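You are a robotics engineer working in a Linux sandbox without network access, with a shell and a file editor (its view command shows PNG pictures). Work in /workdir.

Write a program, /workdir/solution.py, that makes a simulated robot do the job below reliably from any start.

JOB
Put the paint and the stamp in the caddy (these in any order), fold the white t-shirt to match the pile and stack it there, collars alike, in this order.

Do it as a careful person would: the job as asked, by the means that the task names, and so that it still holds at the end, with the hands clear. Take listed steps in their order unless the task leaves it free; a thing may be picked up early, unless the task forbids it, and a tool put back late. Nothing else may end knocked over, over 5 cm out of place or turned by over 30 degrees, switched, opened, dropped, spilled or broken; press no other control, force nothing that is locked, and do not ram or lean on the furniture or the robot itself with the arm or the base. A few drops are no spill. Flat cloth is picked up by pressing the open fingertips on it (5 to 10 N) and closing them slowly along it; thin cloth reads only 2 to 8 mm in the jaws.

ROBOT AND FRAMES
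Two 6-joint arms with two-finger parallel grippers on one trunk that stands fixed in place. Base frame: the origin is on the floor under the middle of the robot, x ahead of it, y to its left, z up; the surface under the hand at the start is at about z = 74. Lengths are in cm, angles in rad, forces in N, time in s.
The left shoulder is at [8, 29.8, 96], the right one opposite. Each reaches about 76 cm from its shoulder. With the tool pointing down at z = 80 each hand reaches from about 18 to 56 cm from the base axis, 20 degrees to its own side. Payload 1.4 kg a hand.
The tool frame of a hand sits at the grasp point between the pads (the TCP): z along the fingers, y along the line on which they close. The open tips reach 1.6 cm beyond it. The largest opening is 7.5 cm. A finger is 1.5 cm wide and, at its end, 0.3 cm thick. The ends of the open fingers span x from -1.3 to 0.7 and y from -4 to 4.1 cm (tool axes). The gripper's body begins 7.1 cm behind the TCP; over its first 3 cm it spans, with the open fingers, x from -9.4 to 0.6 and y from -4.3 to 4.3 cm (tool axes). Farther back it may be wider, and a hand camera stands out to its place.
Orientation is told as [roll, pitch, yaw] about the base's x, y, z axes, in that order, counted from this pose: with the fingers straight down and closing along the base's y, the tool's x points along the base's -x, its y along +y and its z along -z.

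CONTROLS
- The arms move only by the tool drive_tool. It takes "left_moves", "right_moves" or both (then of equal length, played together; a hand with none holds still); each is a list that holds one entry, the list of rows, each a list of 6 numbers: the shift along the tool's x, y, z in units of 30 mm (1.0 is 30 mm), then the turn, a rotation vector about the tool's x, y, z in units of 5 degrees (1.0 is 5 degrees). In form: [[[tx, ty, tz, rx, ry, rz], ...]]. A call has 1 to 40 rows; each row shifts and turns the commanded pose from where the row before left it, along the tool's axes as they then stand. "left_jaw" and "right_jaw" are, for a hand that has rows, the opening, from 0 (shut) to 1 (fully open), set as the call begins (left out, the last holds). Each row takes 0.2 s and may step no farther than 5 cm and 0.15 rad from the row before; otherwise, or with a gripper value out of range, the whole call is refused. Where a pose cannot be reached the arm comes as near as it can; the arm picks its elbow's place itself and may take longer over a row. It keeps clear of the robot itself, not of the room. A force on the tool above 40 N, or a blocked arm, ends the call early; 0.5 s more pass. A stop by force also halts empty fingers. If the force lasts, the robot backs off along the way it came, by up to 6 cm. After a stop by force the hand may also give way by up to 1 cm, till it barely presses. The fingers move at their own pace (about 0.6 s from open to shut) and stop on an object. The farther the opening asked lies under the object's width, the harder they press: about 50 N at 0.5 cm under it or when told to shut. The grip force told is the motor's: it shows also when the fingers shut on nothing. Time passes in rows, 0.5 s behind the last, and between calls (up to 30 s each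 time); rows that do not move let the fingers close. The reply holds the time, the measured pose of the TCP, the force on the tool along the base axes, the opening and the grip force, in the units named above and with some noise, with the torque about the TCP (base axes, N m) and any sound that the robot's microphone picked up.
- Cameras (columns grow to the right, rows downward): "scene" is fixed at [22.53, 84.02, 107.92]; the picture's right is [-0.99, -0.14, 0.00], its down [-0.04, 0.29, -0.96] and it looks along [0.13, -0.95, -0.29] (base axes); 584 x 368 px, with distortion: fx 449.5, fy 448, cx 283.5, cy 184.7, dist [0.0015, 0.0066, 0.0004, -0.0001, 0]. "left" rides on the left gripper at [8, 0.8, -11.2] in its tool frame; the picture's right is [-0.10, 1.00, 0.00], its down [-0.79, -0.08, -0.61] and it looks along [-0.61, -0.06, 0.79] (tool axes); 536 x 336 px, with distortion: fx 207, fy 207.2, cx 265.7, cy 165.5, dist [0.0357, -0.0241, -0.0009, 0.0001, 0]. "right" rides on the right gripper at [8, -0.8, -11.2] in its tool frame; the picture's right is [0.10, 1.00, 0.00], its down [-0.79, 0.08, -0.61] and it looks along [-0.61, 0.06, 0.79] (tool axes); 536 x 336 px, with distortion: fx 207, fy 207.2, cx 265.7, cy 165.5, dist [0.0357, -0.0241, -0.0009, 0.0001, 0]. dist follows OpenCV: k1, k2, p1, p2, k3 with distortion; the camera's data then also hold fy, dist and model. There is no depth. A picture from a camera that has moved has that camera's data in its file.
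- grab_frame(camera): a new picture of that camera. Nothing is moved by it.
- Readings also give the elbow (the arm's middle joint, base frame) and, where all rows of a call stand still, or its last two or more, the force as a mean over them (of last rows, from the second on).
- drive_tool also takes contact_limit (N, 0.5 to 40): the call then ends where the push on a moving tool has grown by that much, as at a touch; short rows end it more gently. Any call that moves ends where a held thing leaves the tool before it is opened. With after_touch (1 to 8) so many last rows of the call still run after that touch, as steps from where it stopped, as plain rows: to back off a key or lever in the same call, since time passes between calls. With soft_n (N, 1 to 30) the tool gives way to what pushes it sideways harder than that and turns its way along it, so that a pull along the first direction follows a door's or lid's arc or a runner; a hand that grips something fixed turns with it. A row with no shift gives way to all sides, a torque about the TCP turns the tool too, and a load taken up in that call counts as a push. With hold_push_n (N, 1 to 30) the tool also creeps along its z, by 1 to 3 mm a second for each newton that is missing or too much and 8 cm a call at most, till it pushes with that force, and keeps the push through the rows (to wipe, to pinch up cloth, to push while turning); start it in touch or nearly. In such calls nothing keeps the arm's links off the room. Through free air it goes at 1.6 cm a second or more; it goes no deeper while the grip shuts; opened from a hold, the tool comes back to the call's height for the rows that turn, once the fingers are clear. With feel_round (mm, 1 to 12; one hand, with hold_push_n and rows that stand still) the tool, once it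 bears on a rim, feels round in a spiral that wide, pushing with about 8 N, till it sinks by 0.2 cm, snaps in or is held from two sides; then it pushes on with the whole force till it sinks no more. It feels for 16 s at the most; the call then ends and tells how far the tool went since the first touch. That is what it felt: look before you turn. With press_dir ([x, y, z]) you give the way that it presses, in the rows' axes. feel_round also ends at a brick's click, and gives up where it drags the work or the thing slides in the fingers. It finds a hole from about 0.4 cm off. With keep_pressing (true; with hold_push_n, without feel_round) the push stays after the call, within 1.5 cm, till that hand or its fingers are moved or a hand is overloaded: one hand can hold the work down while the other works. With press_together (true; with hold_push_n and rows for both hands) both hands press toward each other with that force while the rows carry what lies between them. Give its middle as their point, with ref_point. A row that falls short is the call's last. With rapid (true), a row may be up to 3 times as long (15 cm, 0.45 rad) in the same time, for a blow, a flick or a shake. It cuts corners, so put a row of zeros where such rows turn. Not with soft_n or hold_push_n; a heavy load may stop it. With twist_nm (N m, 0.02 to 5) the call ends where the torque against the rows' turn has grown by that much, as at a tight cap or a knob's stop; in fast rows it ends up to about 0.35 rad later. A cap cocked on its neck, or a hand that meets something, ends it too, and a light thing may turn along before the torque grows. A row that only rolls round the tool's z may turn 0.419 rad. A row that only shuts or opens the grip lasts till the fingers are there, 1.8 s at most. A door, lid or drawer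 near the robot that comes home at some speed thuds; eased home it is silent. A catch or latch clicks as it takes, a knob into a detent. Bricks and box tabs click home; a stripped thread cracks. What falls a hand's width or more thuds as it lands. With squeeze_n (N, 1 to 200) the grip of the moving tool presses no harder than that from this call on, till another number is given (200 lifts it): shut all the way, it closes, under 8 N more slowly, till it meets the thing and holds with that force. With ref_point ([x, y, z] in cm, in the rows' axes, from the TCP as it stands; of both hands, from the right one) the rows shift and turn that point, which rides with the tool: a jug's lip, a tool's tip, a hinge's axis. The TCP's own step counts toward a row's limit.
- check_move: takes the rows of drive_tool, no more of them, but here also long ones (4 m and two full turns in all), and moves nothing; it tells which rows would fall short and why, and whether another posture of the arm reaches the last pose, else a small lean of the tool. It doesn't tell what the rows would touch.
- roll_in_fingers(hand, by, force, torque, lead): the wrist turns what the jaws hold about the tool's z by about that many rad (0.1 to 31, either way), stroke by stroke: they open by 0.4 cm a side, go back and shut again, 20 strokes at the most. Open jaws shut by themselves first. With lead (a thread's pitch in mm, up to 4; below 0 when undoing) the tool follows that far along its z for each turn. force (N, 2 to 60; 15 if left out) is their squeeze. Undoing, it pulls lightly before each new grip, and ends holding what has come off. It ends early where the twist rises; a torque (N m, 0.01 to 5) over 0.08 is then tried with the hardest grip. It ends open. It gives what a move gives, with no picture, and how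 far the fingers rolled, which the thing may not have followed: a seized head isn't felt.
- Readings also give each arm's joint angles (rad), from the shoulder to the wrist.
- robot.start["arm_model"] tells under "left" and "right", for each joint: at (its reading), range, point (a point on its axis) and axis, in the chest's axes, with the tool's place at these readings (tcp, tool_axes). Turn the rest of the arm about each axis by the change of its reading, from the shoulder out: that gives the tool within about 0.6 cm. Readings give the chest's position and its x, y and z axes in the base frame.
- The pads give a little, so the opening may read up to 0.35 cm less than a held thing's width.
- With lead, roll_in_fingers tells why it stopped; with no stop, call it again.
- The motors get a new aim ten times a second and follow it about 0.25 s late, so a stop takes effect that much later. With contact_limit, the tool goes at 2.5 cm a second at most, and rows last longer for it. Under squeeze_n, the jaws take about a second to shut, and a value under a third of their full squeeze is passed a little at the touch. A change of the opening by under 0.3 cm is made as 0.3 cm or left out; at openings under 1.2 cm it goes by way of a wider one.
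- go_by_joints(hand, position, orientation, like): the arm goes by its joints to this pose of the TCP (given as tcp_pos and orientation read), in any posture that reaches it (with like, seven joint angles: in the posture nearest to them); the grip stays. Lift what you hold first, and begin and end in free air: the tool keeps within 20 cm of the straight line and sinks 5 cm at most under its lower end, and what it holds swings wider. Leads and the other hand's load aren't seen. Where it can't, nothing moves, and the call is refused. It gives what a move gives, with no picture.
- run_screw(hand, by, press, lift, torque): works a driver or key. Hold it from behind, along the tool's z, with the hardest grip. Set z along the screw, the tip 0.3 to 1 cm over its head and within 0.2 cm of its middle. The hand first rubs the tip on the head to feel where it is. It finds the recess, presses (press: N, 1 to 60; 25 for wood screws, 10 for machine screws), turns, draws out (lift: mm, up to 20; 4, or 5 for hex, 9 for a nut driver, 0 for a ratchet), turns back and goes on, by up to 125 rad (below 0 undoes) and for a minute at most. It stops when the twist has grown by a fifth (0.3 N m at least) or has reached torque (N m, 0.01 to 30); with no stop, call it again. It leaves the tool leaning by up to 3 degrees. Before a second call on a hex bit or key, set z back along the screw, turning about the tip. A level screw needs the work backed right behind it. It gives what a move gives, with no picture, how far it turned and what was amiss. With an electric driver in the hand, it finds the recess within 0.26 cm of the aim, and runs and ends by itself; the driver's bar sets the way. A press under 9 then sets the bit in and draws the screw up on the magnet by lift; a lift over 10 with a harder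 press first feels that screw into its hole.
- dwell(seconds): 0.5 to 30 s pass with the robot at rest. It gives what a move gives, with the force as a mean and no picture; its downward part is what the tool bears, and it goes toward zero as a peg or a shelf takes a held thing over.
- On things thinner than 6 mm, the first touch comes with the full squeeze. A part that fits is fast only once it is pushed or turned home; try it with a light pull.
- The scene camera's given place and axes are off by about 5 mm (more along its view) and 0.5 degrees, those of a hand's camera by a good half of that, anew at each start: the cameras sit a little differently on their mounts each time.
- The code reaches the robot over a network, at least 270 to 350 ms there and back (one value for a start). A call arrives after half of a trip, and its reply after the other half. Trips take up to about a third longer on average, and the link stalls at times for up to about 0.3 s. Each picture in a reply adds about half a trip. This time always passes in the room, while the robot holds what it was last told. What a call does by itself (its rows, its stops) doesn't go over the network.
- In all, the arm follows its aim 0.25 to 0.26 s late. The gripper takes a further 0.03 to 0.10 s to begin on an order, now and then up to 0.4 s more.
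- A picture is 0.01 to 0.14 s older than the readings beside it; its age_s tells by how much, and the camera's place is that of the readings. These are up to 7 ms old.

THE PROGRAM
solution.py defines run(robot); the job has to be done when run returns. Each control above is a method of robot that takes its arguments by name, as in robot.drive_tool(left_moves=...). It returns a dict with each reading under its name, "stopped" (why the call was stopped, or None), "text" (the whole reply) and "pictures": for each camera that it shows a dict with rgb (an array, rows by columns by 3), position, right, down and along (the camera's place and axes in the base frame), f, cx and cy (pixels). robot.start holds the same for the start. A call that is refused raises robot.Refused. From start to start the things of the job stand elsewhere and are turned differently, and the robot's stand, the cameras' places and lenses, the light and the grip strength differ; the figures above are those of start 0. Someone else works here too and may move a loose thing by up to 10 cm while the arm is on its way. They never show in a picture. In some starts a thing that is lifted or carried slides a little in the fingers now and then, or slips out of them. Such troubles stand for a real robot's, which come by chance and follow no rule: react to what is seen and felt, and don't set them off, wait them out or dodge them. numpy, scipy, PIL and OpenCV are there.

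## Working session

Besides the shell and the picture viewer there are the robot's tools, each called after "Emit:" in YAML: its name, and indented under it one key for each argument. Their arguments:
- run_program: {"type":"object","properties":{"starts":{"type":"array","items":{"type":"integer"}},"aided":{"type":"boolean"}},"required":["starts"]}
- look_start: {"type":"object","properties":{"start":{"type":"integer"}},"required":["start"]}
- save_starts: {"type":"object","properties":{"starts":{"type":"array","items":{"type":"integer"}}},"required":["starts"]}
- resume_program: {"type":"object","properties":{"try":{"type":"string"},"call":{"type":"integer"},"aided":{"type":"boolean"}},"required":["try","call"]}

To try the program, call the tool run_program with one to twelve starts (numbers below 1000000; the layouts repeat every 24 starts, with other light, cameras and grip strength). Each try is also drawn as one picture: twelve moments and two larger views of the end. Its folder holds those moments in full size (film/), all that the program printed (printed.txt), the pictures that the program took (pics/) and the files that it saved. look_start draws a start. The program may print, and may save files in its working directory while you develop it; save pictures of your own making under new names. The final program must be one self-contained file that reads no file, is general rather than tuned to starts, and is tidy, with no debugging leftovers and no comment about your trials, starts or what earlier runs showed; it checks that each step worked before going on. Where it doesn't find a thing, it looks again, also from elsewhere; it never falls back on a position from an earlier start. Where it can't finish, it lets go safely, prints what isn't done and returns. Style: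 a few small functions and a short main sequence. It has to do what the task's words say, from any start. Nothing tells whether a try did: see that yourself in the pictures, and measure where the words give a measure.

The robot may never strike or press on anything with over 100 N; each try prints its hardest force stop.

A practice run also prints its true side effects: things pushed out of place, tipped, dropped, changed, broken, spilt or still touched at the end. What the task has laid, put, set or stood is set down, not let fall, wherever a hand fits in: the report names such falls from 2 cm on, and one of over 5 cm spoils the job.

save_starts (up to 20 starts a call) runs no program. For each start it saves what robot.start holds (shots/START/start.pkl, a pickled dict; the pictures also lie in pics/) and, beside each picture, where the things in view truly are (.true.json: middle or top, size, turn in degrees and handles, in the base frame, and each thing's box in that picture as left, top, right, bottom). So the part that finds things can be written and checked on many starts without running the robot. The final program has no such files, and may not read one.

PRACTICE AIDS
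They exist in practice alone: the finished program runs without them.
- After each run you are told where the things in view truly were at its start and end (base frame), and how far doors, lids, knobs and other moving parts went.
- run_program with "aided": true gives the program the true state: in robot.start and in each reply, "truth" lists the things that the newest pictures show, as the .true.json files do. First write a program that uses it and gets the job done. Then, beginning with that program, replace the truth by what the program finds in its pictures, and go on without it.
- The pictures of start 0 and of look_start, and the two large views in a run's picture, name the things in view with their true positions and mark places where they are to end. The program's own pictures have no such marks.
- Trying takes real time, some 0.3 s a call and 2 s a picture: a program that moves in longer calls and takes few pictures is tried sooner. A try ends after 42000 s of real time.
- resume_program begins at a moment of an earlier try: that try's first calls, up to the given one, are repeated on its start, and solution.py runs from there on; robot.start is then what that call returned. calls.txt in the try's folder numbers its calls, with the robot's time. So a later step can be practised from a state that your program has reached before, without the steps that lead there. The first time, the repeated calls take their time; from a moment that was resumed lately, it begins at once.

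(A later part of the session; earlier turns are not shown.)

```bash
cd /workdir/dev; cat p3_rig.py p4_survey.py p5_things.py
```

```text
# ---------------------------------------------------------------- moving

# Balls (x, y, z, radius) that cover the parts of an arm, each in the axes of its part.
LINKS = [np.linspace([0, 0, 6, 5.2], [0, 0, 28, 5.2], 5),
         np.vstack([np.linspace([-7.5, 0, 2.5, 4.6], [0.8, 0, 24, 4.0], 7)]
                   + [np.linspace([-4.8, y, 1.2, 2.7], [-2.1, y / 4, 11.3, 2.7], 4) for y in (-8, 8)]),
         np.array([(0, -1.1, 1, 4), (0, 1.1, 1, 4), (-6.3, 0, 5, 3.4), (-6.7, 0, 7.8, 3.4)])]
PALM = np.array([(-4.4, 0, z, 3.1) for z in (-19.6, -15.5, -11.5)] + [(8.4, 0, -12, 1.8), (4, 0, -12.5, 1.3)]
                + [(x, y, -6.9, 1.5) for x in (-8.2, -1.6) for y in (-5.1, -1.7, 1.7, 5.1)])
FINGER = np.array([(-0.2, 0.3, 1.2, 0.9), (-1.8, 0.4, -1.2, 1.3), (-4.5, 0.8, -3.3, 1.3), (-7.8, 1.2, -5.2, 1.2),
                   (-0.4, 1.4, -4.6, 1.4)])


def arm_balls(hand, pose, opening):
    """The balls of an arm at a pose: those of its links, of its palm, and last those of its fingers."""
    q = joints(hand, *pose)[0]
    finger = FINGER + [0, opening / 2, 0, 0]
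    frames = [turn(UP * q[0]) @ turn([0, angle, 0]) for angle in (q[1], q[1] + q[2], q[1:4].sum() + KINK)] + [pose[1]]
    parts = LINKS + [np.vstack([PALM, finger, finger * [1, -1, 1, 1]])]
    return np.vstack([np.column_stack([origin + balls[:, :3] @ axes.T, balls[:, 3]])
                      for origin, axes, balls in zip([*chain(hand, q)[0][:3], pose[0]], frames, parts)])


class Rig:
    """The robot, steered by world poses: pairs of a TCP and the tool's axes."""

    def __init__(self, robot):
        self.robot, self.now = robot, robot.start
        self.error = {h: np.zeros(len(ERROR_SIZE)) for h in HANDS}
        self.cast = {h: np.zeros(2) for h in HANDS}
        self.aim = {h: self.read(h) for h in HANDS}
        self.table, self.shirt, self.things, self.obstacles = None, None, {}, {}
        self.mounts = {h: View(self, h, robot.start["pictures"][h]).mount[0] for h in HANDS}

    def note(self, thing):
        self.things[thing.kind], self.obstacles[thing.kind.name] = thing, thing.posts()
        return thing

    @contextmanager
    def ignoring(self, *names):
        """Leave some obstacles out of account for a while."""
        hidden = {name: self.obstacles.pop(name) for name in names if name in self.obstacles}
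        try:
            yield
        finally:
            self.obstacles = hidden | self.obstacles

    def read(self, hand):
        R = Rotation.from_euler("xyz", self.now[hand + "_orientation"]).as_matrix() @ DOWN
        return np.array(self.now[hand + "_tcp_pos"], float), R

    def pose(self, hand):
        return corrected(hand, self.read(hand), self.error[hand])

    def opening(self, hand):
        return self.now[hand + "_opening"]

    def as_read(self, hand, pose):
        p, R = pose
        for _ in range(3):
            q, Q = corrected(hand, (p, R), self.error[hand])
            p, R = p + pose[0] - q, pose[1] @ Q.T @ R
        return p, R

    def stance(self, hand, pose, opening):
        """The arm's balls at a pose, and its room: above zero where it's clear of its shelf, the table and the things."""
        p, R = corrected(hand, pose, self.error[hand])
        read = 2 * pose[0] - p, pose[1] @ R.T @ pose[1]
        room, balls = joints(hand, *read)[1], arm_balls(hand, read, opening)
        lower = balls[len(LINKS[0]):]
        gaps = np.linalg.norm(np.maximum(np.abs(lower[:, :3]) - [16.6, 43.7, 87], 0), axis=1)
        xy, height = (lower[:, :2] + pose[0][:2] - read[0][:2]), lower[:, 2] + pose[0][2] - read[0][2] - TABLE
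        gaps = np.minimum(gaps, np.where((lower[:, :3] - read[0]) @ read[1][:, 2] < -4, height - 0.5, np.inf))
        for posts in self.obstacles.values():
            aside = np.maximum(cdist(xy, posts[:, :2]) - posts[:, 2], 0)
            gaps = np.minimum(gaps, np.hypot(aside, np.maximum(height[:, None] - posts[:, 3], 0)).min(1) - 0.5)
        return min(room, (gaps - lower[:, 3] - 0.5).min() / 10), balls

    def room(self, hand, pose, opening=4.5):
        return self.stance(hand, pose, opening)[0]

    def look(self, hand):
        """A picture, taken again if the arm had not yet come to rest."""
        for _ in range(3):
            view = View(self, hand, self.robot.grab_frame(camera=hand)["pictures"][hand])
            if np.linalg.norm(view.mount[0] - self.mounts[hand]) < 0.3:
                break
            self.now = self.robot.dwell(seconds=0.5)
        return view

    def drive(self, paths, jaws=None, pressing=False, **options):
        """Play lists of read poses, one row for each; tell whether they ran to their end."""
        count = max(map(len, paths.values()))
        options.update({h + "_jaw": float(np.clip(width / 7.5, 0, 1)) for h, width in (jaws or {}).items()})
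        for first in range(0, count, 40):
            for hand, path in paths.items():
                rows = []
                for k in range(first, min(first + 40, count)):
                    (p, R), (q, Q) = self.aim[hand], path[min(k, len(path) - 1)]
                    spin = Rotation.from_matrix(R.T @ Q).as_rotvec(degrees=True)
                    rows.append(np.r_[R.T @ (q - p) / 3, spin / 5].tolist())
                    self.aim[hand] = q, Q
                options[hand + "_moves"] = [rows]
            self.now = self.robot.drive_tool(**options)
            whole = not self.now["stopped"] and "out of reach" not in self.now["text"]
            for hand in paths:
                if not whole or "hold_push_n" in options:
                    self.aim[hand] = self.read(hand)
                elif not pressing:
                    self.aim[hand] = between(self.aim[hand], self.read(hand), 0.4)
            if not whole:
                return False
        return True

    def move(self, goals, step=3.0, swing=0.12, hold=0, **options):
        """Take hands in step through their lists of world poses, along straight lines."""
        legs = {h: [self.aim[h]] + [self.as_read(h, pose) for pose in poses] for h, poses in goals.items()}
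        paths = {h: [] for h in goals}
        for k in range(min(map(len, legs.values())) - 1):
            rows = max(rows_for(leg[k], leg[k + 1], step, swing) for leg in legs.values())
            for hand, leg in legs.items():
                paths[hand] += [between(leg[k], leg[k + 1], (i + 1) / rows) for i in range(rows)]
        return self.drive({h: path + path[-1:] * hold for h, path in paths.items()}, **options)

    def travel(self, goals, height=13.0, **options):
        """Take empty hands to world poses by their joints, over whatever stands on the table."""
        paths = {}
        for hand, goal in goals.items():
            stops = [self.aim[hand], self.as_read(hand, goal)]
            for end, where in ((stops[0], 1), (stops[-1], -1)):
                if end[0][2] < TABLE + height and np.linalg.norm((stops[0][0] - stops[-1][0])[:2]) > 3:
                    stops.insert(where, raised(hand, end, TABLE + height))
            paths[hand] = sum((by_joints(hand, a, b) for a, b in zip(stops, stops[1:])), [])
        if len(paths) == 2:
            orders = [paths] + [{h: paths[h], other(h): [self.aim[other(h)]] * len(paths[h]) + paths[other(h)]} for h in HANDS]
            paths = min(orders, key=crowding)
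        return self.drive(paths, **options)

    def settle(self, goals, within=0.25):
        """Make up for what friction holds the hands back by."""
        for _ in range(2):
            off = {h: [goal] for h, goal in goals.items() if np.linalg.norm(self.pose(h)[0] - goal[0]) > within}
            if not off:
                return
            self.aim.update({h: self.read(h) for h in off})
            self.move(off)

    def grip(self, jaws, rows=3, **options):
        return self.drive({h: [self.aim[h]] * rows for h in jaws}, jaws, pressing=True, **options)


def gaps_between(left, right):
    """The gap between the two arms, for each set of balls of the left one and each of the right."""
    left, right = np.array(left), np.array(right)
    spans = cdist(left[..., :3].reshape(-1, 3), right[..., :3].reshape(-1, 3)).reshape(left.shape[:2] + right.shape[:2])
    return (spans - left[0, :, 3, None, None] - right[0, :, 3]).min((1, 3))


def apart(poses, opening=7.5):
    return gaps_between(*[[arm_balls(h, poses[h], opening)] for h in HANDS])[0, 0]


def crowding(paths):
    """By how much, summed over the rows of two paths, the arms come nearer to each other than is comfortable."""
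    return sum(max(0, 7 - apart({h: path[min(k, len(path) - 1)] for h, path in paths.items()})) ** 2
               for k in range(max(map(len, paths.values()))))


def choose(rig, options, opening):
    """From each hand's list of (cost, pose): the poses that are best together, and the least room they leave."""
    rooms, costs, balls, poses = [], [], [], []
    for hand in sorted(options):
        found = [(*rig.stance(hand, pose, opening), cost, pose) for cost, pose in options[hand]]
        found = sorted(found, key=lambda o: o[2] - min(o[0], 0.1))[:50]
        for column, values in zip((rooms, balls, costs, poses), zip(*found)):
            column.append(values)
    rooms, costs = list(np.meshgrid(*rooms, indexing="ij")), np.meshgrid(*costs, indexing="ij")
    if len(options) == 2:
        rooms.append((gaps_between(*balls) - 1) / 35)
    worth = np.minimum(rooms, 0.1).sum(0) + 3 * np.minimum(rooms, 0.02).sum(0) - np.sum(costs, 0)
    best = np.unravel_index(np.argmax(worth), worth.shape)
    return {h: found[k] for h, found, k in zip(sorted(options), poses, best)}, np.min(rooms, 0)[best]


def between(a, b, share):
    spin = Rotation.from_matrix(a[1].T @ b[1]).as_rotvec()
    return a[0] + share * (b[0] - a[0]), a[1] @ turn(share * spin)


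def rows_for(a, b, step, swing):
    angle = Rotation.from_matrix(a[1].T @ b[1]).magnitude()
    return max(1, int(np.ceil(max(np.linalg.norm(b[0] - a[0]) / step, angle / swing))))


def raised(hand, pose, z):
    """A pose straight above another, leaning outward as far as the arm needs for it."""
    p = np.array([*pose[0][:2], z])
    axis = np.r_[-perp(way(azimuth(hand, p))), 0]
    poses = [(p, turn(axis * lean) @ pose[1]) for lean in np.arange(0, 0.9, 0.05)]
    return next((pose for pose in poses if joints(hand, *pose)[1] > 0.03), poses[-1])


def by_joints(hand, a, b):
    """Rows from one pose to another along which the joints turn evenly."""
    qa, qb = joints(hand, *a)[0], joints(hand, *b)[0]
    if rows_for(a, b, 20, 0.5) == 1:
        rows = rows_for(a, b, 4, 0.14)
        return [between(a, b, (i + 1) / rows) for i in range(rows)]
    for rows in range(rows_for(a, b, 4.5, 0.14), 200):
        path = [a] + [(p[-1], R) for p, R in (chain(hand, q) for q in np.linspace(qa, qb, rows + 1)[1:-1])] + [b]
        path = [(np.array([*p[:2], max(p[2], min(a[0][2], b[0][2]))]), R) for p, R in path]
        if all(rows_for(s, t, 4.8, 0.145) == 1 for s, t in zip(path, path[1:])):
            return path[1:]
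    raise Failed("no way for the arm")


def outlook(hand, swing, radius, height, yaw=0.0, tilt=0.0):
    """A pose given round an arm's base, in degrees that count toward the robot's middle."""
    swing, yaw = np.radians([swing, swing + yaw]) * (1 if hand == "right" else -1)
    return at(BASE[hand][:2] + radius * way(swing), height), attitude(yaw, np.radians(tilt), swing)


def vantage(rig, hand, xy, distance=32.0, twist=0.0):
    """The pose from which a hand's camera looks most steeply down on a place, or None."""
    bearing = azimuth(hand, xy)
    for tilt in np.arange(-0.3, 1.0, 0.08):
        for share in (1.0, 0.85):
            R = attitude(bearing + twist, tilt, bearing)
            p = at(xy, 0) - R @ (distance * share * np.array([-0.29, 0, 0.96]) + [8, 0, -11.2])
            if p[2] > TABLE + 12.5 and rig.room(hand, (p, R), 7.5) > 0.09:
                return p, R
    return None


def nearer(xy):
    return "left" if xy[1] > 0 else "right"


def parked(hand):
    return outlook(hand, -10 if hand == "left" else -35, 24, 26)


# ---------------------------------------------------------------- the first look round

TOUR = [(-10, 30, 27, 0, 0), (5, 44, 19, -55, 3), (20, 57, 17, 0, 30), (30, 45, 15, 65, 5),
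        (35, 30, 27, 0, 0), (52, 50, 15, -30, 12), (55, 36, 25, -65, 0), (45, 33, 16, 20, -15)]
WIDE_TOUR = [(-30, 43, 20, 50, 2), (-45, 30, 27, 0, 0), (-80, 34, 25, 0, 0)]


def tour(rig):
    """Pictures of the whole table, from both hands."""
    views = []
    rig.travel({h: parked(h) for h in HANDS}, jaws={h: 7.5 for h in HANDS})
    for hand in HANDS:
        for stop in TOUR[::-1] + WIDE_TOUR if hand == "right" else TOUR:
            rig.travel({hand: outlook(hand, *stop)})
            views.append(rig.look(hand))
        rig.travel({hand: parked(hand)})
    return views


def survey(rig):
    """Look the table over and calibrate both arms on these pictures."""
    for widest in (5.5, 8.0, 11.0):
        views = tour(rig)
        rig.cast = {h: colour_cast([v for v in views if v.hand == h]) for h in HANDS}
        calibrate(rig, views, widest)
        if calibrate(rig, views, 2.5) < 0.6:
            return views
    raise Failed("the arms could not be calibrated")


# ---------------------------------------------------------------- finding the rigid things

def rounded_box(half_length, half_width, corner, height):
    arcs = np.arange(0.1, 6.3, np.pi / 12)
    outline = np.sign(way(arcs).T) * [half_length - corner, half_width - corner] + corner * way(arcs).T
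    return np.column_stack([outline, np.full(len(arcs), height)])


def turned_shape(*rings):
    return np.vstack([rounded_box(radius, radius, radius, height) for radius, height in rings])


class Kind:
    """What a thing looks like: its colour, the hull of its coloured parts, its half width and height."""

    def __init__(self, name, colour, hull, radius, height, loose=False):
        self.name, self.colour, self.hull = name, colour, hull
        self.radius, self.height, self.loose = radius, height, loose


PAINT = Kind("paint", scarlet, turned_shape((1.5, 0), (1.5, 4.0), (1.5, 5.2), (1.1, 5.8)), 1.5, 9.4, loose=True)
STAMP = Kind("stamp", wooden, turned_shape((1.9, 0), (1.9, 1.3), (1.4, 5), (0.8, 6.1)), 1.9, 6.2, loose=True)
CADDY = Kind("caddy", teal, np.vstack([rounded_box(6.3, 4.05, 1, 0), rounded_box(6.5, 4.25, 1, 3.5)]), 4.25, 3.5)
PILE = Kind("pile", yellow, np.array([(a, side * b, height) for side in (1, -1) for height in (0.6, 3.6)
                                      for a, b in ((-10.5, 7.5), (-9.3, 8.5), (7.8, 8.5), (10.8, 4.8))]), 9.5, 4.2)
STACK = Kind("pile", lambda hues: yellow(hues) | white(hues), np.vstack([PILE.hull, rounded_box(10.8, 9.5, 2, 5.8)]), 9.5, 8.0)


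class Thing:
    """A rigid thing where it was seen: the middle of its footprint and the heading of its long side."""

    def __init__(self, kind, place, lying=False):
        self.kind, self.xy, self.yaw, self.lying = kind, np.array(place[:2]), place[2], lying
        self.site = Site(self.xy, self.yaw)
        self.misfit = np.inf

    def hull(self):
        points = self.kind.hull
        if self.lying:
            points = (points - 3.1 * UP) @ turn([0, -np.pi / 2, 0]) + self.kind.radius * UP
        return points @ turn(-UP * self.yaw) + at(self.xy, 0)

    def near(self, goal, distance, angle):
        return np.linalg.norm(self.xy - goal.xy) < distance and abs(wrap(self.yaw - goal.yaw)) < angle

    def posts(self):
        """Upright cylinders (x, y, radius, height) that stand for it as an obstacle."""
        kind = self.kind
        if not kind.loose:
            length, width = np.abs(kind.hull[:, :2]).max(0) - 2
            posts = [(a, b, 2.1, kind.height) for a in np.linspace(-length, length, 5) for b in (-width, 0, width)]
        elif self.lying:
            posts = [(a, 0, kind.radius if a < 2 else 0.8, 2 * kind.radius) for a in (-1.4, 1.4, kind.height - 3.9)]
        else:
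            posts = [(0, 0, kind.radius, kind.height)]
        return np.array([(*self.site(a, b), r, h) for a, b, r, h in posts])


def coloured(view, kind):
    """The pixels that may show a kind: the print on the pile and the stamp's red rubber don't count."""
    hues = view.hues()
    mask = kind.colour(hues) * view.clear
    if kind.loose:
        mask = mask * (cv2.blur(1.0 * yellow(hues), (25, 25)) < 0.2)
    if kind is PAINT:
        labels = cv2.connectedComponents(mask)[1]
        rims = cv2.dilate(labels.astype(np.uint16), np.ones((9, 9))) * (labels == 0)
        wood, rim = (np.bincount(rims.ravel(), w.ravel(), labels.max() + 1) for w in (wooden(hues), rims > 0))
        mask = mask * (wood < 0.25 * rim + 1)[labels]
    return mask


def likely_place(views, kind, table):
    """Where most views show the colour of a kind, with little of it round about."""
    grid, height, votes, count = table.grid, min(0.6 * kind.height, 4.5), 0.0, 0.3
    for view in views:
        eye = view.camera()[0]
        behind = eye[:2] + (grid.xy - eye[:2]) * (eye[2] - TABLE) / (eye[2] - TABLE - height)
        on_table = grid.value(table.inside, behind) > 0.5
        votes = votes + on_table * view.sample(coloured(view, kind), grid.points(height))
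        count = count + on_table * view.sample(view.clear, grid.points(height))
    near, round_about = (cv2.GaussianBlur(votes / count, (0, 0), k * kind.radius / grid.cell) for k in (0.6, 2.5))
    score = near - round_about
    return grid.place(np.unravel_index(np.argmax(score), score.shape)) if score.max() > 0.08 else None


def tangents(view, kind, xy):
    """Directions in the picture and how far the thing near xy reaches along them, where its edge is in sight."""
    hues, mask = view.hues(), coloured(view, kind)
    reach = 4.5 if kind.loose else kind.radius
    near = np.column_stack(view.pixels(turned_shape((reach, 0), (reach, min(kind.height, 6))) + at(xy, 0)))
    if np.abs(near).max() >= 999:
        return None
    region = cv2.fillConvexPoly(np.zeros_like(mask), cv2.convexHull(near.astype(np.int32)), 1) > 0
    labels = cv2.connectedComponents(mask)[1]
    within = np.bincount(labels[region], minlength=labels.max() + 1) * (np.arange(labels.max() + 1) > 0)
    keep = (within > max(6, 0.02 * within.max())) & (within > (0.5 if kind.loose else 0) * np.bincount(labels.ravel()))
    pixels = np.argwhere(keep[labels])[:, ::-1]
    if not len(pixels):
        return None
    hidden = (view.clear == 0) | (hues[..., 2] < -1.9) | (white(hues) & (kind is PILE))
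    hidden = cv2.dilate(hidden.astype(np.uint8), np.ones((7, 7))) > 0
    corners = cv2.convexHull(pixels.astype(np.int32))[:, 0]
    directions = way(np.arange(24) * np.pi / 12).T
    ends = corners[np.argmax(corners @ directions.T, 0)]
    seen = ~hidden[ends[:, 1], ends[:, 0]]
    return (directions[seen], (ends * directions).sum(1)[seen] + 0.5) if seen.sum() >= 5 else None


def pile_print(views, xy):
    """The middle of the print on the pile's top shirt, which lies toward the end without the collar; or None."""
    grid = Grid(xy - 20, xy + 20, 0.25)
    hues, seen = from_above(views, grid, PILE.height)
    spots = printed(grid, hues, largest(grid.closed(yellow(hues) & (seen > 0), 2)) & (seen > 0) & ~white(hues))
    return spots.mean(0) if len(spots) * grid.cell ** 2 > 4 else None


def find(views, kind, table, expected=None):
    """The place at which a kind's hull fits its outline in the views best; None if it isn't in sight."""
    xy = expected.xy if expected else likely_place(views, kind, table)
    sights = [(v, v.camera(), tangents(v, kind, xy)) for v in views] if xy is not None else []
    sights = [s for s in sights if s[2] is not None]
    if not sights:
        return None

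    def misfit(place, lying):
        """The outline may be that of the upper part alone, as the caddy hides the foot of what stands in it."""
        hull, upper, gaps = Thing(kind, place, lying).hull(), kind.hull[:, 2] >= 3.5 * kind.loose, []
        for view, camera, (directions, ends) in sights:
            beyond = np.column_stack(view.pixels(hull, camera, float)) @ directions.T - ends
            whole, part = beyond.max(0), beyond[upper].max(0)
            gaps.append(np.where(abs(whole) < abs(part), whole, part) * min(np.linalg.norm(hull[0] - camera[0]), 30) / 207)
        return np.concatenate(gaps + [0.02 * (place[:2] - xy)])

    starts = [(0.0, False)] + [(yaw, kind.loose) for yaw in np.arange(1, 9) * np.pi / 4]
    mark = pile_print(views, xy) if kind is PILE and not expected else None
    found = []
    for yaw, lying in [(expected.yaw, False)] if expected else starts:
        fit = least_squares(misfit, [*xy, yaw], args=(lying,), loss="soft_l1", f_scale=0.2, max_nfev=25, ftol=1e-3)
        thing = Thing(kind, fit.x, lying)
        thing.misfit = np.mean(np.minimum(np.abs(fit.fun), 1.5)) + 0.08 * lying
        if kind is PILE and not expected and (mark is None or thing.site.local(mark)[0] > -1):
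            thing.misfit += 1
        found.append(thing)
    return min(found, key=lambda thing: thing.misfit)


class Table:
    """The table top as far as it was seen: how far inside its edge each place lies."""

    def __init__(self, views):
        self.grid = Grid((-15, -90), (90, 65), 0.5)
        hues, seen = from_above(views, self.grid, 0)
        cells = np.argwhere(largest(self.grid.opened(bare(hues) & (seen > 0), 1.5)))
        top = cv2.fillConvexPoly(np.zeros(seen.shape, np.uint8), cv2.convexHull(cells[:, ::-1].astype(np.int32)), 1)
        self.inside = -self.grid.distance(np.pad(top[1:-1, 1:-1], 1) > 0)
```

```bash
cd /workdir/dev; cat p6_stow.py pa_move.py devtools.py x1_util.py e_full.py build.sh
```

```text
# ---------------------------------------------------------------- the paint and the stamp

def look_at(rig, xy, twists=(-0.6, 0.6)):
    """Pictures of a place from above, taken by the nearer hand."""
    hand, views = nearer(xy), []
    for twist in twists:
        pose = vantage(rig, hand, xy, twist=twist)
        if pose is not None:
            rig.travel({hand: pose, other(hand): parked(other(hand))}, jaws={hand: 7.5})
            views.append(rig.look(hand))
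    return views


def locate(rig, kind, near=None):
    """Look for a thing near a place, then all over the table, and note it as an obstacle."""
    for attempt in range(4):
        if near is None:
            thing = find(tour(rig), kind, rig.table)
        else:
            thing = find(look_at(rig, near, (-0.6, 0.6) if attempt % 2 == 0 else (-1.3, 0, 1.3)), kind, rig.table)
            if thing and thing.misfit < 0.6 and np.linalg.norm(thing.xy - near) < (5 if attempt < 2 else 15):
                return rig.note(thing)
        near = thing.xy if thing else None
    raise Failed(f"the {kind.name} was not found")


def take_stock(rig):
    """Calibrate the arms and find what is on the table."""
    views = survey(rig)
    rig.table = Table(views)
    for kind in (CADDY, STAMP, PAINT, PILE):
        thing = find(views, kind, rig.table)
        if thing and thing.misfit < 0.6 and kind is not PILE:
            rig.note(thing)
        else:
            locate(rig, kind, thing and thing.xy)
    heap = largest_white(rig, views)
    rig.shirt, rig.obstacles["shirt"] = heap.mean(0), np.array([(*xy, 1.5, 6) for xy in heap[::20]])


def margin_in(caddy, thing):
    """How far a thing stays from the caddy's walls, on their inside."""
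    posts = thing.posts()
    return ([6.0, 3.8] - np.abs(caddy.site.local(posts[:, :2])) - posts[:, 2:3]).min()


def berth(caddy, thing, stowed):
    """The thing as it is to end in the caddy: clear of the walls and of what is there, the low stamp at the near end."""
    def worth(goal):
        gaps = [np.linalg.norm(a[:2] - b[:2]) - a[2] - b[2] for a in goal.posts() for t in stowed for b in t.posts()]
        return min([margin_in(caddy, goal), 1.2] + [0.5 * gap for gap in gaps]) + 0.02 * (goal.xy - caddy.xy) @ end

    base = BASE[nearer(caddy.xy)][:2]
    end = caddy.site.ahead * np.sign(caddy.site.ahead @ (base - caddy.xy if thing.kind is STAMP else caddy.xy - base))
    yaw = caddy.yaw + np.pi * (np.cos(caddy.yaw - thing.yaw) < 0)
    spots = [caddy.xy + a * way(yaw) + b * perp(way(yaw)) for a in np.arange(-3.6, 3.7, 0.3) for b in np.arange(-1.5, 1.6, 0.5)]
    return max((Thing(thing.kind, [*xy, yaw], thing.lying) for xy in spots), key=worth)


def holds_for(rig, thing, goal):
    """The hand, and its poses at the thing and at its goal, that leave the most room."""
    height = thing.kind.radius + 0.3 if thing.lying else 4.7
    plans = []
    for hand in HANDS:
        for tilt in np.arange(0, 0.85, 0.14):
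            def worth(xy, yaw):
                poses = [(at(xy, height + lift), attitude(yaw, tilt)) for lift in (0.4, 7)]
                return min(0.15, *[rig.room(hand, pose, 5.5) for pose in poses]) - 0.02 * abs(wrap(yaw - azimuth(hand, xy)))

            if thing.lying:
                yaws = max([(thing.yaw + k, goal.yaw + k) for k in (0, np.pi)],
                           key=lambda pair: min(worth(thing.xy, pair[0]), worth(goal.xy, pair[1])))
            else:
                yaws = [max(azimuth(hand, t.xy) + np.arange(-1.5, 1.6, 0.5), key=lambda yaw: worth(t.xy, yaw))
                        for t in (thing, goal)]
            room = min(worth(thing.xy, yaws[0]), worth(goal.xy, yaws[1]))
            plans.append((room - 0.05 * tilt, hand, height, tilt, yaws))
    return max(plans, key=lambda plan: plan[0])[1:]


def carry(rig, hand, thing, goal, height, tilt, yaws):
    """Take a held thing to above its goal, no higher than what stands in the way asks for."""
    posts = np.vstack(list(rig.obstacles.values()))
    ends = [wrap(yaw - azimuth(hand, t.xy)) + azimuth(hand, t.xy) for yaw, t in zip(yaws, (thing, goal))]
    poses = []
    for share in np.linspace(0, 1, 2 + int(np.linalg.norm(goal.xy - thing.xy) / 3)):
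        xy, R = thing.xy + share * (goal.xy - thing.xy), attitude(ends[0] + share * (ends[1] - ends[0]), tilt)
        near = np.linalg.norm(posts[:, :2] - xy, axis=1) - posts[:, 2] < 10
        poses.append((at(xy, height + 1.8 + posts[near, 3].max(initial=0)), R))
    return rig.move({hand: poses}, step=3.5)


def pick_up(rig, hand, thing, height, R):
    """Look once more from just above a thing and take it; false if it has moved or isn't held."""
    rig.travel({hand: (at(thing.xy, 13), R), other(hand): parked(other(hand))}, jaws={hand: 7.5})
    seen = find([rig.look(hand)], thing.kind, rig.table)
    if not seen or np.linalg.norm(seen.xy - thing.xy) > 2 or seen.misfit > 0.6:
        return False
    xy = (thing.xy + seen.xy) / 2
    grasp = at(xy, height), R
    if not rig.move({hand: [(at(xy, 13), R), grasp]}, step=2, jaws={hand: 6.2}):
        return False
    rig.settle({hand: grasp}, 0.4)
    rig.grip({hand: 0}, rows=6, squeeze_n=16)
    return 1.6 < rig.opening(hand) < 4.3


def gone(view, caddy):
    """Whether a picture shows bare table where the caddy should stand."""
    points = np.array([[at(caddy.site(a, b), 2) for a in np.linspace(-5.5, 5.5, 12) for b in np.linspace(-3.3, 3.3, 8)]])
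    in_sight = view.sample(view.clear, points) > 0.99
    return (in_sight & bare(view.sample(view.hues(), points))).sum() > 0.12 * in_sight.sum() + 2


def set_down(rig, hand, xy, height, R):
    """Lower a held thing till it stands; false if it lands on something higher."""
    rig.settle({hand: (at(xy, rig.pose(hand)[0][2] - TABLE), R)}, 0.3)
    rig.move({hand: [(at(xy, height + 1.5), R)]}, step=1.5)
    rig.move({hand: [(at(xy, height - 0.1), R)]}, step=0.6, pressing=True)
    return rig.pose(hand)[0][2] < TABLE + height + 2


def put_in_caddy(rig, thing, caddy, stowed):
    """One go at taking a thing to the caddy; if it can't be set down in it, it goes back to where it stood."""
    goal = berth(caddy, thing, stowed)
    with rig.ignoring(thing.kind.name, "caddy"):
        hand, height, tilt, yaws = holds_for(rig, thing, goal)
    with rig.ignoring(thing.kind.name):
        held = pick_up(rig, hand, thing, height, attitude(yaws[0], tilt))
        width = rig.opening(hand)
        if held:
            arrived = carry(rig, hand, thing, goal, height, tilt, yaws) and not gone(rig.look(hand), caddy)
            if rig.opening(hand) > 1.4 and not (arrived and set_down(rig, hand, goal.xy, height, attitude(yaws[1], tilt))):
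                carry(rig, hand, Thing(thing.kind, [*rig.pose(hand)[0][:2], 0]), thing, height, tilt, yaws[::-1])
                set_down(rig, hand, thing.xy, height - 0.4, attitude(yaws[0], tilt))
    rig.grip({hand: min(width + 1.6, 7.5)}, squeeze_n=200)
    p, R = rig.pose(hand)
    rig.move({hand: [(at(p, 13.5), R)]}, step=2.5)
    return p[:2]


def stow(rig):
    """Put the stamp and the paint in the caddy, and see that they are in it."""
    for _ in range(10):
        caddy = rig.things[CADDY]
        stowed = [rig.things[k] for k in (STAMP, PAINT) if margin_in(caddy, rig.things[k]) > -1.5]
        waiting = [rig.things[k] for k in (STAMP, PAINT) if rig.things[k] not in stowed]
        if not waiting:
            return
        locate(rig, waiting[0].kind, put_in_caddy(rig, waiting[0], caddy, stowed))
        locate(rig, CADDY, caddy.xy)
    raise Failed("the paint and the stamp are not both in the caddy")


# ---------------------------------------------------------------- moving the caddy and the pile aside, and back

LOAD = ("caddy", "stamp", "paint")


def parking(rig):
    """A place at which the caddy is out of the way of the folding."""
    caddy, used = rig.things[CADDY], []
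    with rig.ignoring(*LOAD, "shirt"):
        for side in (1, -1):
            plan, cuffs = plan_stacking(rig, side), BY_SLEEVES.site(Space(rig), side)[0]
            used += [cuffs(*p) for p in BY_SLEEVES.outline] + [plan.crease(*p) for p in BY_MIDDLE.outline]
            used += [post[:2] for pile in plan.passed for post in pile.posts()]
    space, used, options = Space(rig, without=LOAD), cKDTree(used), []
    if used.query(caddy.xy)[0] > 14:
        return caddy
    for hand in HANDS:
        site, tightness = space.best(lambda s: [used.query(s.origin)[0] - 15, space.free(s.origin) - 7, space.reach(hand, s.origin) - 8],
                                     [0.0], lambda s: 0.04 * np.linalg.norm(s.origin - caddy.xy, axis=1))
        yaw = caddy.yaw + azimuth(hand, site.origin) - azimuth(hand, caddy.xy)
        goal = Thing(CADDY, [*site.origin, yaw])
        options.append((tightness - 100 * min(plan_caddy(rig, goal)[0], 0.1), goal))
    return min(options, key=lambda option: option[0])[1]


def plan_slide(rig, thing, goal, holds, height, width, moving):
    """The hand and the poses that slide a thing to a goal with the most room, by one of some holds (ahead, aside, yaw)."""
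    way_there, plans = route(Space(rig, without=moving), thing, goal), []
    for hand, (ahead, aside, yaw), tilt in product(HANDS, holds, np.arange(-0.1, 0.75, 0.1)):
        poses = [tips_at(t.site(ahead, aside), height, attitude(t.yaw + yaw, tilt)) for t in way_there]
        with rig.ignoring(*moving):
            room = min(rig.room(hand, pose, width) for pose in poses[::3])
        with rig.ignoring(thing.kind.name):
            room_at_start = rig.room(hand, poses[0], width)
        effort = 0.02 * (abs(tilt - 0.2) + abs(twist_of(hand, poses[3])) + 0.3 * abs(ahead))
        plans.append((3 * min(room, 0.1) + min(room_at_start, 0.05) - effort, hand, poses))
    log('plan_slide', *[(round(p[0], 2), p[1], p[2][0][0], p[2][0][1][:, 2], p[2][3][0], p[2][-1][0]) for p in [max(plans, key=lambda plan: plan[0])]]) #DEV
    return max(plans, key=lambda plan: plan[0])


def plan_caddy(rig, goal):
    return plan_slide(rig, rig.things[CADDY], goal, list(product((-1.5, 0, 1.5), (-4.15, 4.15), (0, np.pi))), 1.8, 2.6, LOAD)


def slide_caddy(rig, goal):
    """Take the caddy by the middle of a long wall and slide it, till it stands at a goal."""
    for _ in range(4):
        if rig.things[CADDY].near(goal, 2.5, 0.25):
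            return
        _, hand, poses = plan_caddy(rig, goal)
        p, R = poses[0]
        rig.travel({hand: (p + 10 * UP, R), other(hand): parked(other(hand))}, jaws={hand: 2.6})
        rig.settle({hand: (p + 10 * UP, R)})
        if rig.move({hand: [(p + 3 * UP, R), (p, R)]}, step=1.5):
            rig.grip({hand: 0}, rows=4, squeeze_n=15)
            rig.move({hand: [(q + 0.2 * UP, Q) for q, Q in poses[1:]]}, step=1.5, swing=0.06)
        rig.grip({hand: 2.6}, squeeze_n=200)
        p, R = rig.pose(hand)
        rig.move({hand: [raised(hand, (p, R), p[2] + rise) for rise in (4, 11)]}, step=2)
        see_caddy(rig, goal)
    raise Failed("the caddy could not be moved")


def see_caddy(rig, expected):
    """Find the caddy, whose ends look alike, and what is in it."""
    caddy = locate(rig, CADDY, expected.xy)
    rig.note(Thing(CADDY, [*caddy.xy, expected.yaw + wrap(2 * (caddy.yaw - expected.yaw)) / 2]))
    for kind in (STAMP, PAINT):
        locate(rig, kind, caddy.xy)


def drag_pile(rig, goal):
    """Press on the bare pile ahead of its middle and draw it along, till it lies at a goal; tell whether it does."""
    for _ in range(3):
        pile = rig.things[PILE]
        if pile.near(goal, 3.0, np.pi):
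            return True
        toward = unit(route(Space(rig, without=["pile"]), pile, goal)[3].xy - pile.xy)
        lead, beyond = pile.site.local(pile.xy + 3.5 * toward), Thing(PILE, [*(goal.xy + 2.2 * unit(goal.xy - pile.xy)), pile.yaw])
        _, hand, poses = plan_slide(rig, pile, beyond, [(*lead, k * np.pi / 6) for k in range(12)], PILE.height, 0.0, ["pile"])
        press_on(rig, {hand: (pile.site(*lead), poses[0][1])}, 0.0)
        rows = [between(a, b, share) for a, b in zip(poses, poses[1:]) for share in np.linspace(0, 1, 1 + rows_for(a, b, 1.3, 0.1))[1:]]
        rig.drive({hand: [pressed(hand, rig.as_read(hand, pose), 6.0) for pose in rows]}, pressing=True)
        rig.aim[hand] = rig.read(hand)
        let_go(rig, [hand], 0.0)
        see_again(rig, Thing(PILE, [*goal.xy, pile.yaw]))
    return rig.things[PILE].near(goal, 5.0, np.pi)


def strokes(stack, shift, turned):
    """Pushes on the sides of the stack that help to shift and turn it: the side's frame, where to touch it and the stroke."""
    for k in range(4):
        side, (depth, width) = Site(stack.xy, stack.yaw + k * np.pi / 2), (11.0, 9.0)[::(-1) ** k]
        slant = np.clip(wrap(heading(shift) - side.angle), -0.45, 0.45)
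        length = min(shift @ way(side.angle + slant), 8.0)
        if length > 0.7:
            lever = np.clip(80 * turned / length, -5, 5)
            aside = np.clip(-(lever + depth * np.sin(slant)) / np.cos(slant), 3.5 - width, width - 3.5)
            yield side, side(-depth, aside), length * way(side.angle + slant)


def push_stack(rig, stack, shift, turned):
    """One push with shut fingertips low on the stack's side, the fingers leaning away from it; returns the stroke."""
    plans = []
    for side, touch, stroke in strokes(stack, shift, turned):
        for hand, askew, lean in product(HANDS, np.linspace(-1.6, 1.6, 9), (0.3, 0.15, 0.0)):
            R = attitude(side.angle + np.pi + askew, lean + 0.3 * abs(np.sin(askew)), side.angle)
            poses = [tips_at(xy, 0.8, R) for xy in (touch - 4.2 * side.ahead, touch - 1.5 * side.ahead, touch + stroke - 1.0 * side.ahead)]
            with rig.ignoring("pile"):
                room = min(rig.room(hand, pose, 0.0) for pose in poses[::2])
            gain = 1 - np.linalg.norm(shift - stroke) / np.linalg.norm(shift)
            plans.append((gain + 20 * min(room, 0.03) + min(room, 0.1) + 0.3 * lean - 0.02 * abs(askew), hand, poses, stroke))
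    _, hand, (start, touch, end), stroke = max(plans, key=lambda plan: plan[0])
    log('push', round(_, 2), hand, touch[0], touch[1][:, 2], 'stroke', stroke, 'shift', shift, 'turn', round(turned, 2)) #DEV
    rig.travel({hand: raised(hand, start, TABLE + 13), other(hand): parked(other(hand))}, jaws={hand: 0})
    rig.move({hand: [start]}, step=2.5)
    rig.settle({hand: start}, 0.4)
    rig.move({hand: [touch, end]}, step=1.3)
    back = end[0] + start[0] - touch[0], end[1]
    rig.move({hand: [back, raised(hand, back, TABLE + 13)]})
    return stroke


def see_again(rig, expected):
    """Find the pile near where it should have got to; it hasn't turned by as much as an eighth."""
    for twists in ((-0.6, 0.6), (-1.3, 0, 1.3)):
        found = find(look_at(rig, expected.xy, twists), expected.kind, rig.table, expected)
        log('see_again', found and (found.xy, round(np.degrees(found.yaw)), found.misfit), 'TRUE', [(t['centre'], t['yaw'] + 90) for t in rig.robot.truth or [] if 'yellow' in t['name']]) #DEV
        if found and found.misfit < 0.8:
            return rig.note(Thing(found.kind, [*found.xy, expected.yaw + wrap(4 * (found.yaw - expected.yaw)) / 4]))
    found = locate(rig, expected.kind)
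    return rig.note(Thing(found.kind, [*found.xy, expected.yaw + wrap(4 * (found.yaw - expected.yaw)) / 4]))


def resting_place(home):
    """The pile's old place, or one so near it that it will do, at which the shirt on it stays off the robot's shelf."""
    def cost(place):
        room = off_shelf(Thing(STACK, [*home.xy, home.yaw] + place).posts()[:, :2]).min() - 2.6
        return np.linalg.norm(place[:2]) + 10 * abs(place[2]) - 5 * min(room, 0)

    places = [np.r_[r * way(a), yaw] for r in np.arange(0, 3.7, 0.6) for a in np.arange(0, 6.2, 0.3) for yaw in (-0.2, 0, 0.2)]
    return Thing(STACK, [*home.xy, home.yaw] + min(places, key=cost))


def push_home(rig, home):
    """Push the pile, with the shirt on it, back to where it lay."""
    pile, rest, space = rig.things[PILE], resting_place(home), Space(rig, without=["pile"])
    stack = see_again(rig, Thing(STACK, [*pile.xy, pile.yaw]))
    goal = Thing(STACK, [*(rest.xy + stack.xy - pile.xy), rest.yaw + stack.yaw - pile.yaw])
    for _ in range(24):
        if stack.near(goal, min(4.6 - np.linalg.norm(rest.xy - home.xy), 2.5), 0.28):
            return
        bend = route(space, stack, goal)[3].xy
        shift = (bend if np.linalg.norm(bend - stack.xy) > 3 else goal.xy) - stack.xy
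        stroke = push_stack(rig, stack, shift, wrap(goal.yaw - stack.yaw))
        stack = see_again(rig, Thing(STACK, [*(stack.xy + stroke), stack.yaw]))
    raise Failed("the pile is not back in its place")


# ---- development only
import time as _time, pickle as _pickle, builtins as _b, os as _os
np.set_printoptions(precision=2, suppress=True, linewidth=200)
def log(*a):
    with open('log.txt','a') as f: _b.print(*a,file=f)
class Spy:
    def __init__(s,robot):
        s._r=robot; s.start=robot.start; s.Refused=robot.Refused; s.n=0; s.t0=_time.time(); s.truth=robot.start.get('truth'); s.rig=None; s.tag=''; s.piles=[]; s.last=None
    def __getattr__(s,name):
        def f(**kw):
            r=getattr(s._r,name)(**kw); s.n+=1
            if r.get('truth'):
                s.truth=r['truth']; s.piles=[t for t in s.truth if 'yellow' in t['name'] and t['centre'][2]>76] or s.piles; s.last=next((t for t in s.truth if t['name'].startswith('white')),s.last)
            if 'left_tcp_pos' in r:
                hs=[h for h in HANDS if h+'_moves' in kw] or HANDS
                extra=[l[:170] for l in r['text'].split('\n') if not l.startswith(('left_','right_','t:','chest','left joints','right joints'))]
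                def P(h):
                    R=Rotation.from_euler('xyz',r[h+'_orientation']).as_matrix()@DOWN
                    return corrected(h,(np.array(r[h+'_tcp_pos']),R),s.rig.error[h])[0] if s.rig else 0
                import inspect
                who='/'.join(fr.function for fr in inspect.stack(0)[1:7][::-1] if fr.function not in('drive','run','<module>','f','_run_code','_run_module_as_main'))
                log(f"#{s.n} t={r['t']} w={_time.time()-s.t0:.0f} {who[-40:]}",*[f"| {h[0]} {P(h)} F{r[h+'_force']} o{r[h+'_opening']} g{r[h+'_gripper_force']}" for h in hs],*extra)
            return r
        return f
    def shirt(s):
        return s.last
def _strip(o):
    import copy
    return o
def save(name,obj):
    class P(_pickle.Pickler):
        def persistent_id(s,o):
            return 'robot' if isinstance(o,Spy) else 'K'+next(k for k in('PAINT','STAMP','CADDY','PILE','STACK') if globals()[k] is o) if isinstance(o,Kind) else None
        def reducer_override(s,o):
            if type(o).__module__==Rig.__module__ and not isinstance(o,type) and hasattr(o,'__dict__') and type(o).__name__ in globals():
                d=dict(o.__dict__)
                if isinstance(o,View):
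                    for k in('shade','rgb','clear','known_hues'): d.pop(k)
                if isinstance(o,Rig): d['now']={k:v for k,v in d['now'].items() if k!='pictures'}; d.pop('dev',None)
                if isinstance(o,Grid): d['shape']=d.pop('xy').shape[:2]
                if isinstance(o,Table): d['inside']=d['inside'].astype('f2')
                return (dict,(),None,None,iter(list(d.items())+[('__cls__',type(o).__name__)]))
            return NotImplemented
    try:
        with open(name+'.pkl','wb') as f: P(f).dump(obj)
    except Exception as e: log('SAVE FAILED',name,repr(e)[:200])
def load(path,robot=None):
    class U(_pickle.Unpickler):
        def persistent_load(s,pid): return robot if pid=='robot' else globals()[pid[1:]]
    memo={}; views=[]
    def fix(o):
        if id(o) in memo: return memo[id(o)]
        if isinstance(o,dict) and '__cls__' in o:
            c=globals()[o['__cls__']]; n=c.__new__(c); memo[id(o)]=n
            n.__dict__.update({k:fix(v) for k,v in o.items() if k!='__cls__'})
            if c is View: views.append(n)
            if c is Grid and 'shape' in o: n.xy=n.low+n.cell*np.stack(np.meshgrid(*map(np.arange,n.shape),indexing='ij'),-1)
            if c is Table: n.inside=n.inside.astype(float)
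            return n
        if isinstance(o,dict): return {k:fix(v) for k,v in o.items()}
        if isinstance(o,(list,tuple)): return type(o)(fix(v) for v in o)
        return o
    raw=U(open(path,'rb')).load(); out=fix(raw)
    for v in views:
        rgb=np.asarray(v.lens['rgb'],np.float32)+4; v.shade=np.log(rgb.mean(2)); v.rgb=cv2.GaussianBlur(rgb,(0,0),0.8); v.clear=v.unhidden(); v.known_hues=None
    return out
def show(hues,seen=None):
    """hue raster -> BGR picture with x up, y left"""
    r,b,l=np.moveaxis(hues,-1,0); c=np.stack([b+0.1,0*r,r+0.36],-1); c=np.exp(c-c.max(-1,keepdims=True)+l[...,None]+5.2)
    im=np.clip(c*1.15,0,255).astype('u1')
    if seen is not None: im[seen<=0]=0
    return np.ascontiguousarray(im[::-1,::-1])
def topx(grid,xy):
    i,j=(np.asarray(xy)[:2]-grid.low)/grid.cell; H,W=grid.xy.shape[:2]
    return int(round(W-1-j)),int(round(H-1-i))
def gridlines(im,grid,step=10):
    hi=grid.xy[-1,-1]
    for x in np.arange(np.ceil(grid.low[0]/step)*step,hi[0],step):
        for y in np.arange(np.ceil(grid.low[1]/step)*step,hi[1],step):
            cv2.circle(im,topx(grid,(x,y)),1,(0,0,0),-1)
        cv2.putText(im,f'{x:.0f}',(0,topx(grid,(x,0))[1]+4),0,.35,(0,255,0))
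    for y in np.arange(np.ceil(grid.low[1]/step)*step,hi[1],step): cv2.putText(im,f'{y:.0f}',(topx(grid,(0,y))[0]-8,im.shape[0]-3),0,.35,(0,255,0))
    return im
def snap(rig,cam,name):
    cv2.imwrite(name+'.png',rig.robot.grab_frame(camera=cam)['pictures'][cam]['rgb'][:,:,::-1])

_look=Rig.look
def _look2(rig,hand):
    v=_look(rig,hand); _os.makedirs('v',exist_ok=True); save(f'v/{rig.robot.n:03d}',v); return v
Rig.look=_look2

def draw(rig,sh,name,spots=()):
    g=sh.grid; im=gridlines(show(sh.hues,sh.seen),g); t=rig.robot.shirt()
    if t:
        for k,p in enumerate(t['own_corners']+[t['neck']]): cv2.putText(im,'hHsSn'[k],np.array(topx(g,p))+[-3,3],0,.35,(255,0,0))
        log('TRUTH',name,t['own_corners'],t['neck'],t['lies_open'],t['top_z'],'area',sh.area,{k:v for k,v in t.items() if k not in('name','centre','corners','top_z','own_corners','lies_open','neck','box')})
    for xy,yaw in spots: cv2.line(im,topx(g,xy+1.75*perp(way(yaw))),topx(g,xy-1.75*perp(way(yaw))),(0,0,255),1)
    cv2.imwrite(name+'.png',im); save(name,(rig,sh.views,t)); return t
def named(t): return {k:np.array(p[:2]) for k,p in zip('hHsSn',t['own_corners']+[t['neck']])}
def resumed(robot,path):
    robot=Spy(robot); rig,views,t=load('/workdir/runs/'+path+'.pkl',robot); robot.rig=rig; robot.last=t
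    rig.now=robot.start; rig.aim={h:rig.read(h) for h in HANDS}
    if not hasattr(rig,'mounts'): rig.mounts={'left':np.array([8,.8,-11.2]),'right':np.array([8,-.8,-11.2])}
    return rig,views,t
def queue():
    import json
    q=json.load(open('/workdir/dev/queue.json'))
    if 'dry' not in _os.getcwd(): json.dump(q[1:],open('/workdir/dev/queue.json','w'))
    log('PARAMS',q[0]); return q[0]
def film(rig):
    snap(rig,'scene',f's{rig.robot.n}'); t=rig.robot.shirt(); log('FILM',t and (t['own_corners'],t['neck'],t['top_z']))

_run=run
def run(robot):
    try: _run(robot)
    except Exception as e:
        import traceback; log(traceback.format_exc()); print('CRASH',repr(e)[:100])
#!/bin/bash
cd /workdir/dev; cat p?_*.py devtools.py x0_begin.py x1_util.py x2_fold.py > core.py; cat core.py ${1:-/dev/null} > ../solution.py; python3 -m py_compile ../solution.py
```

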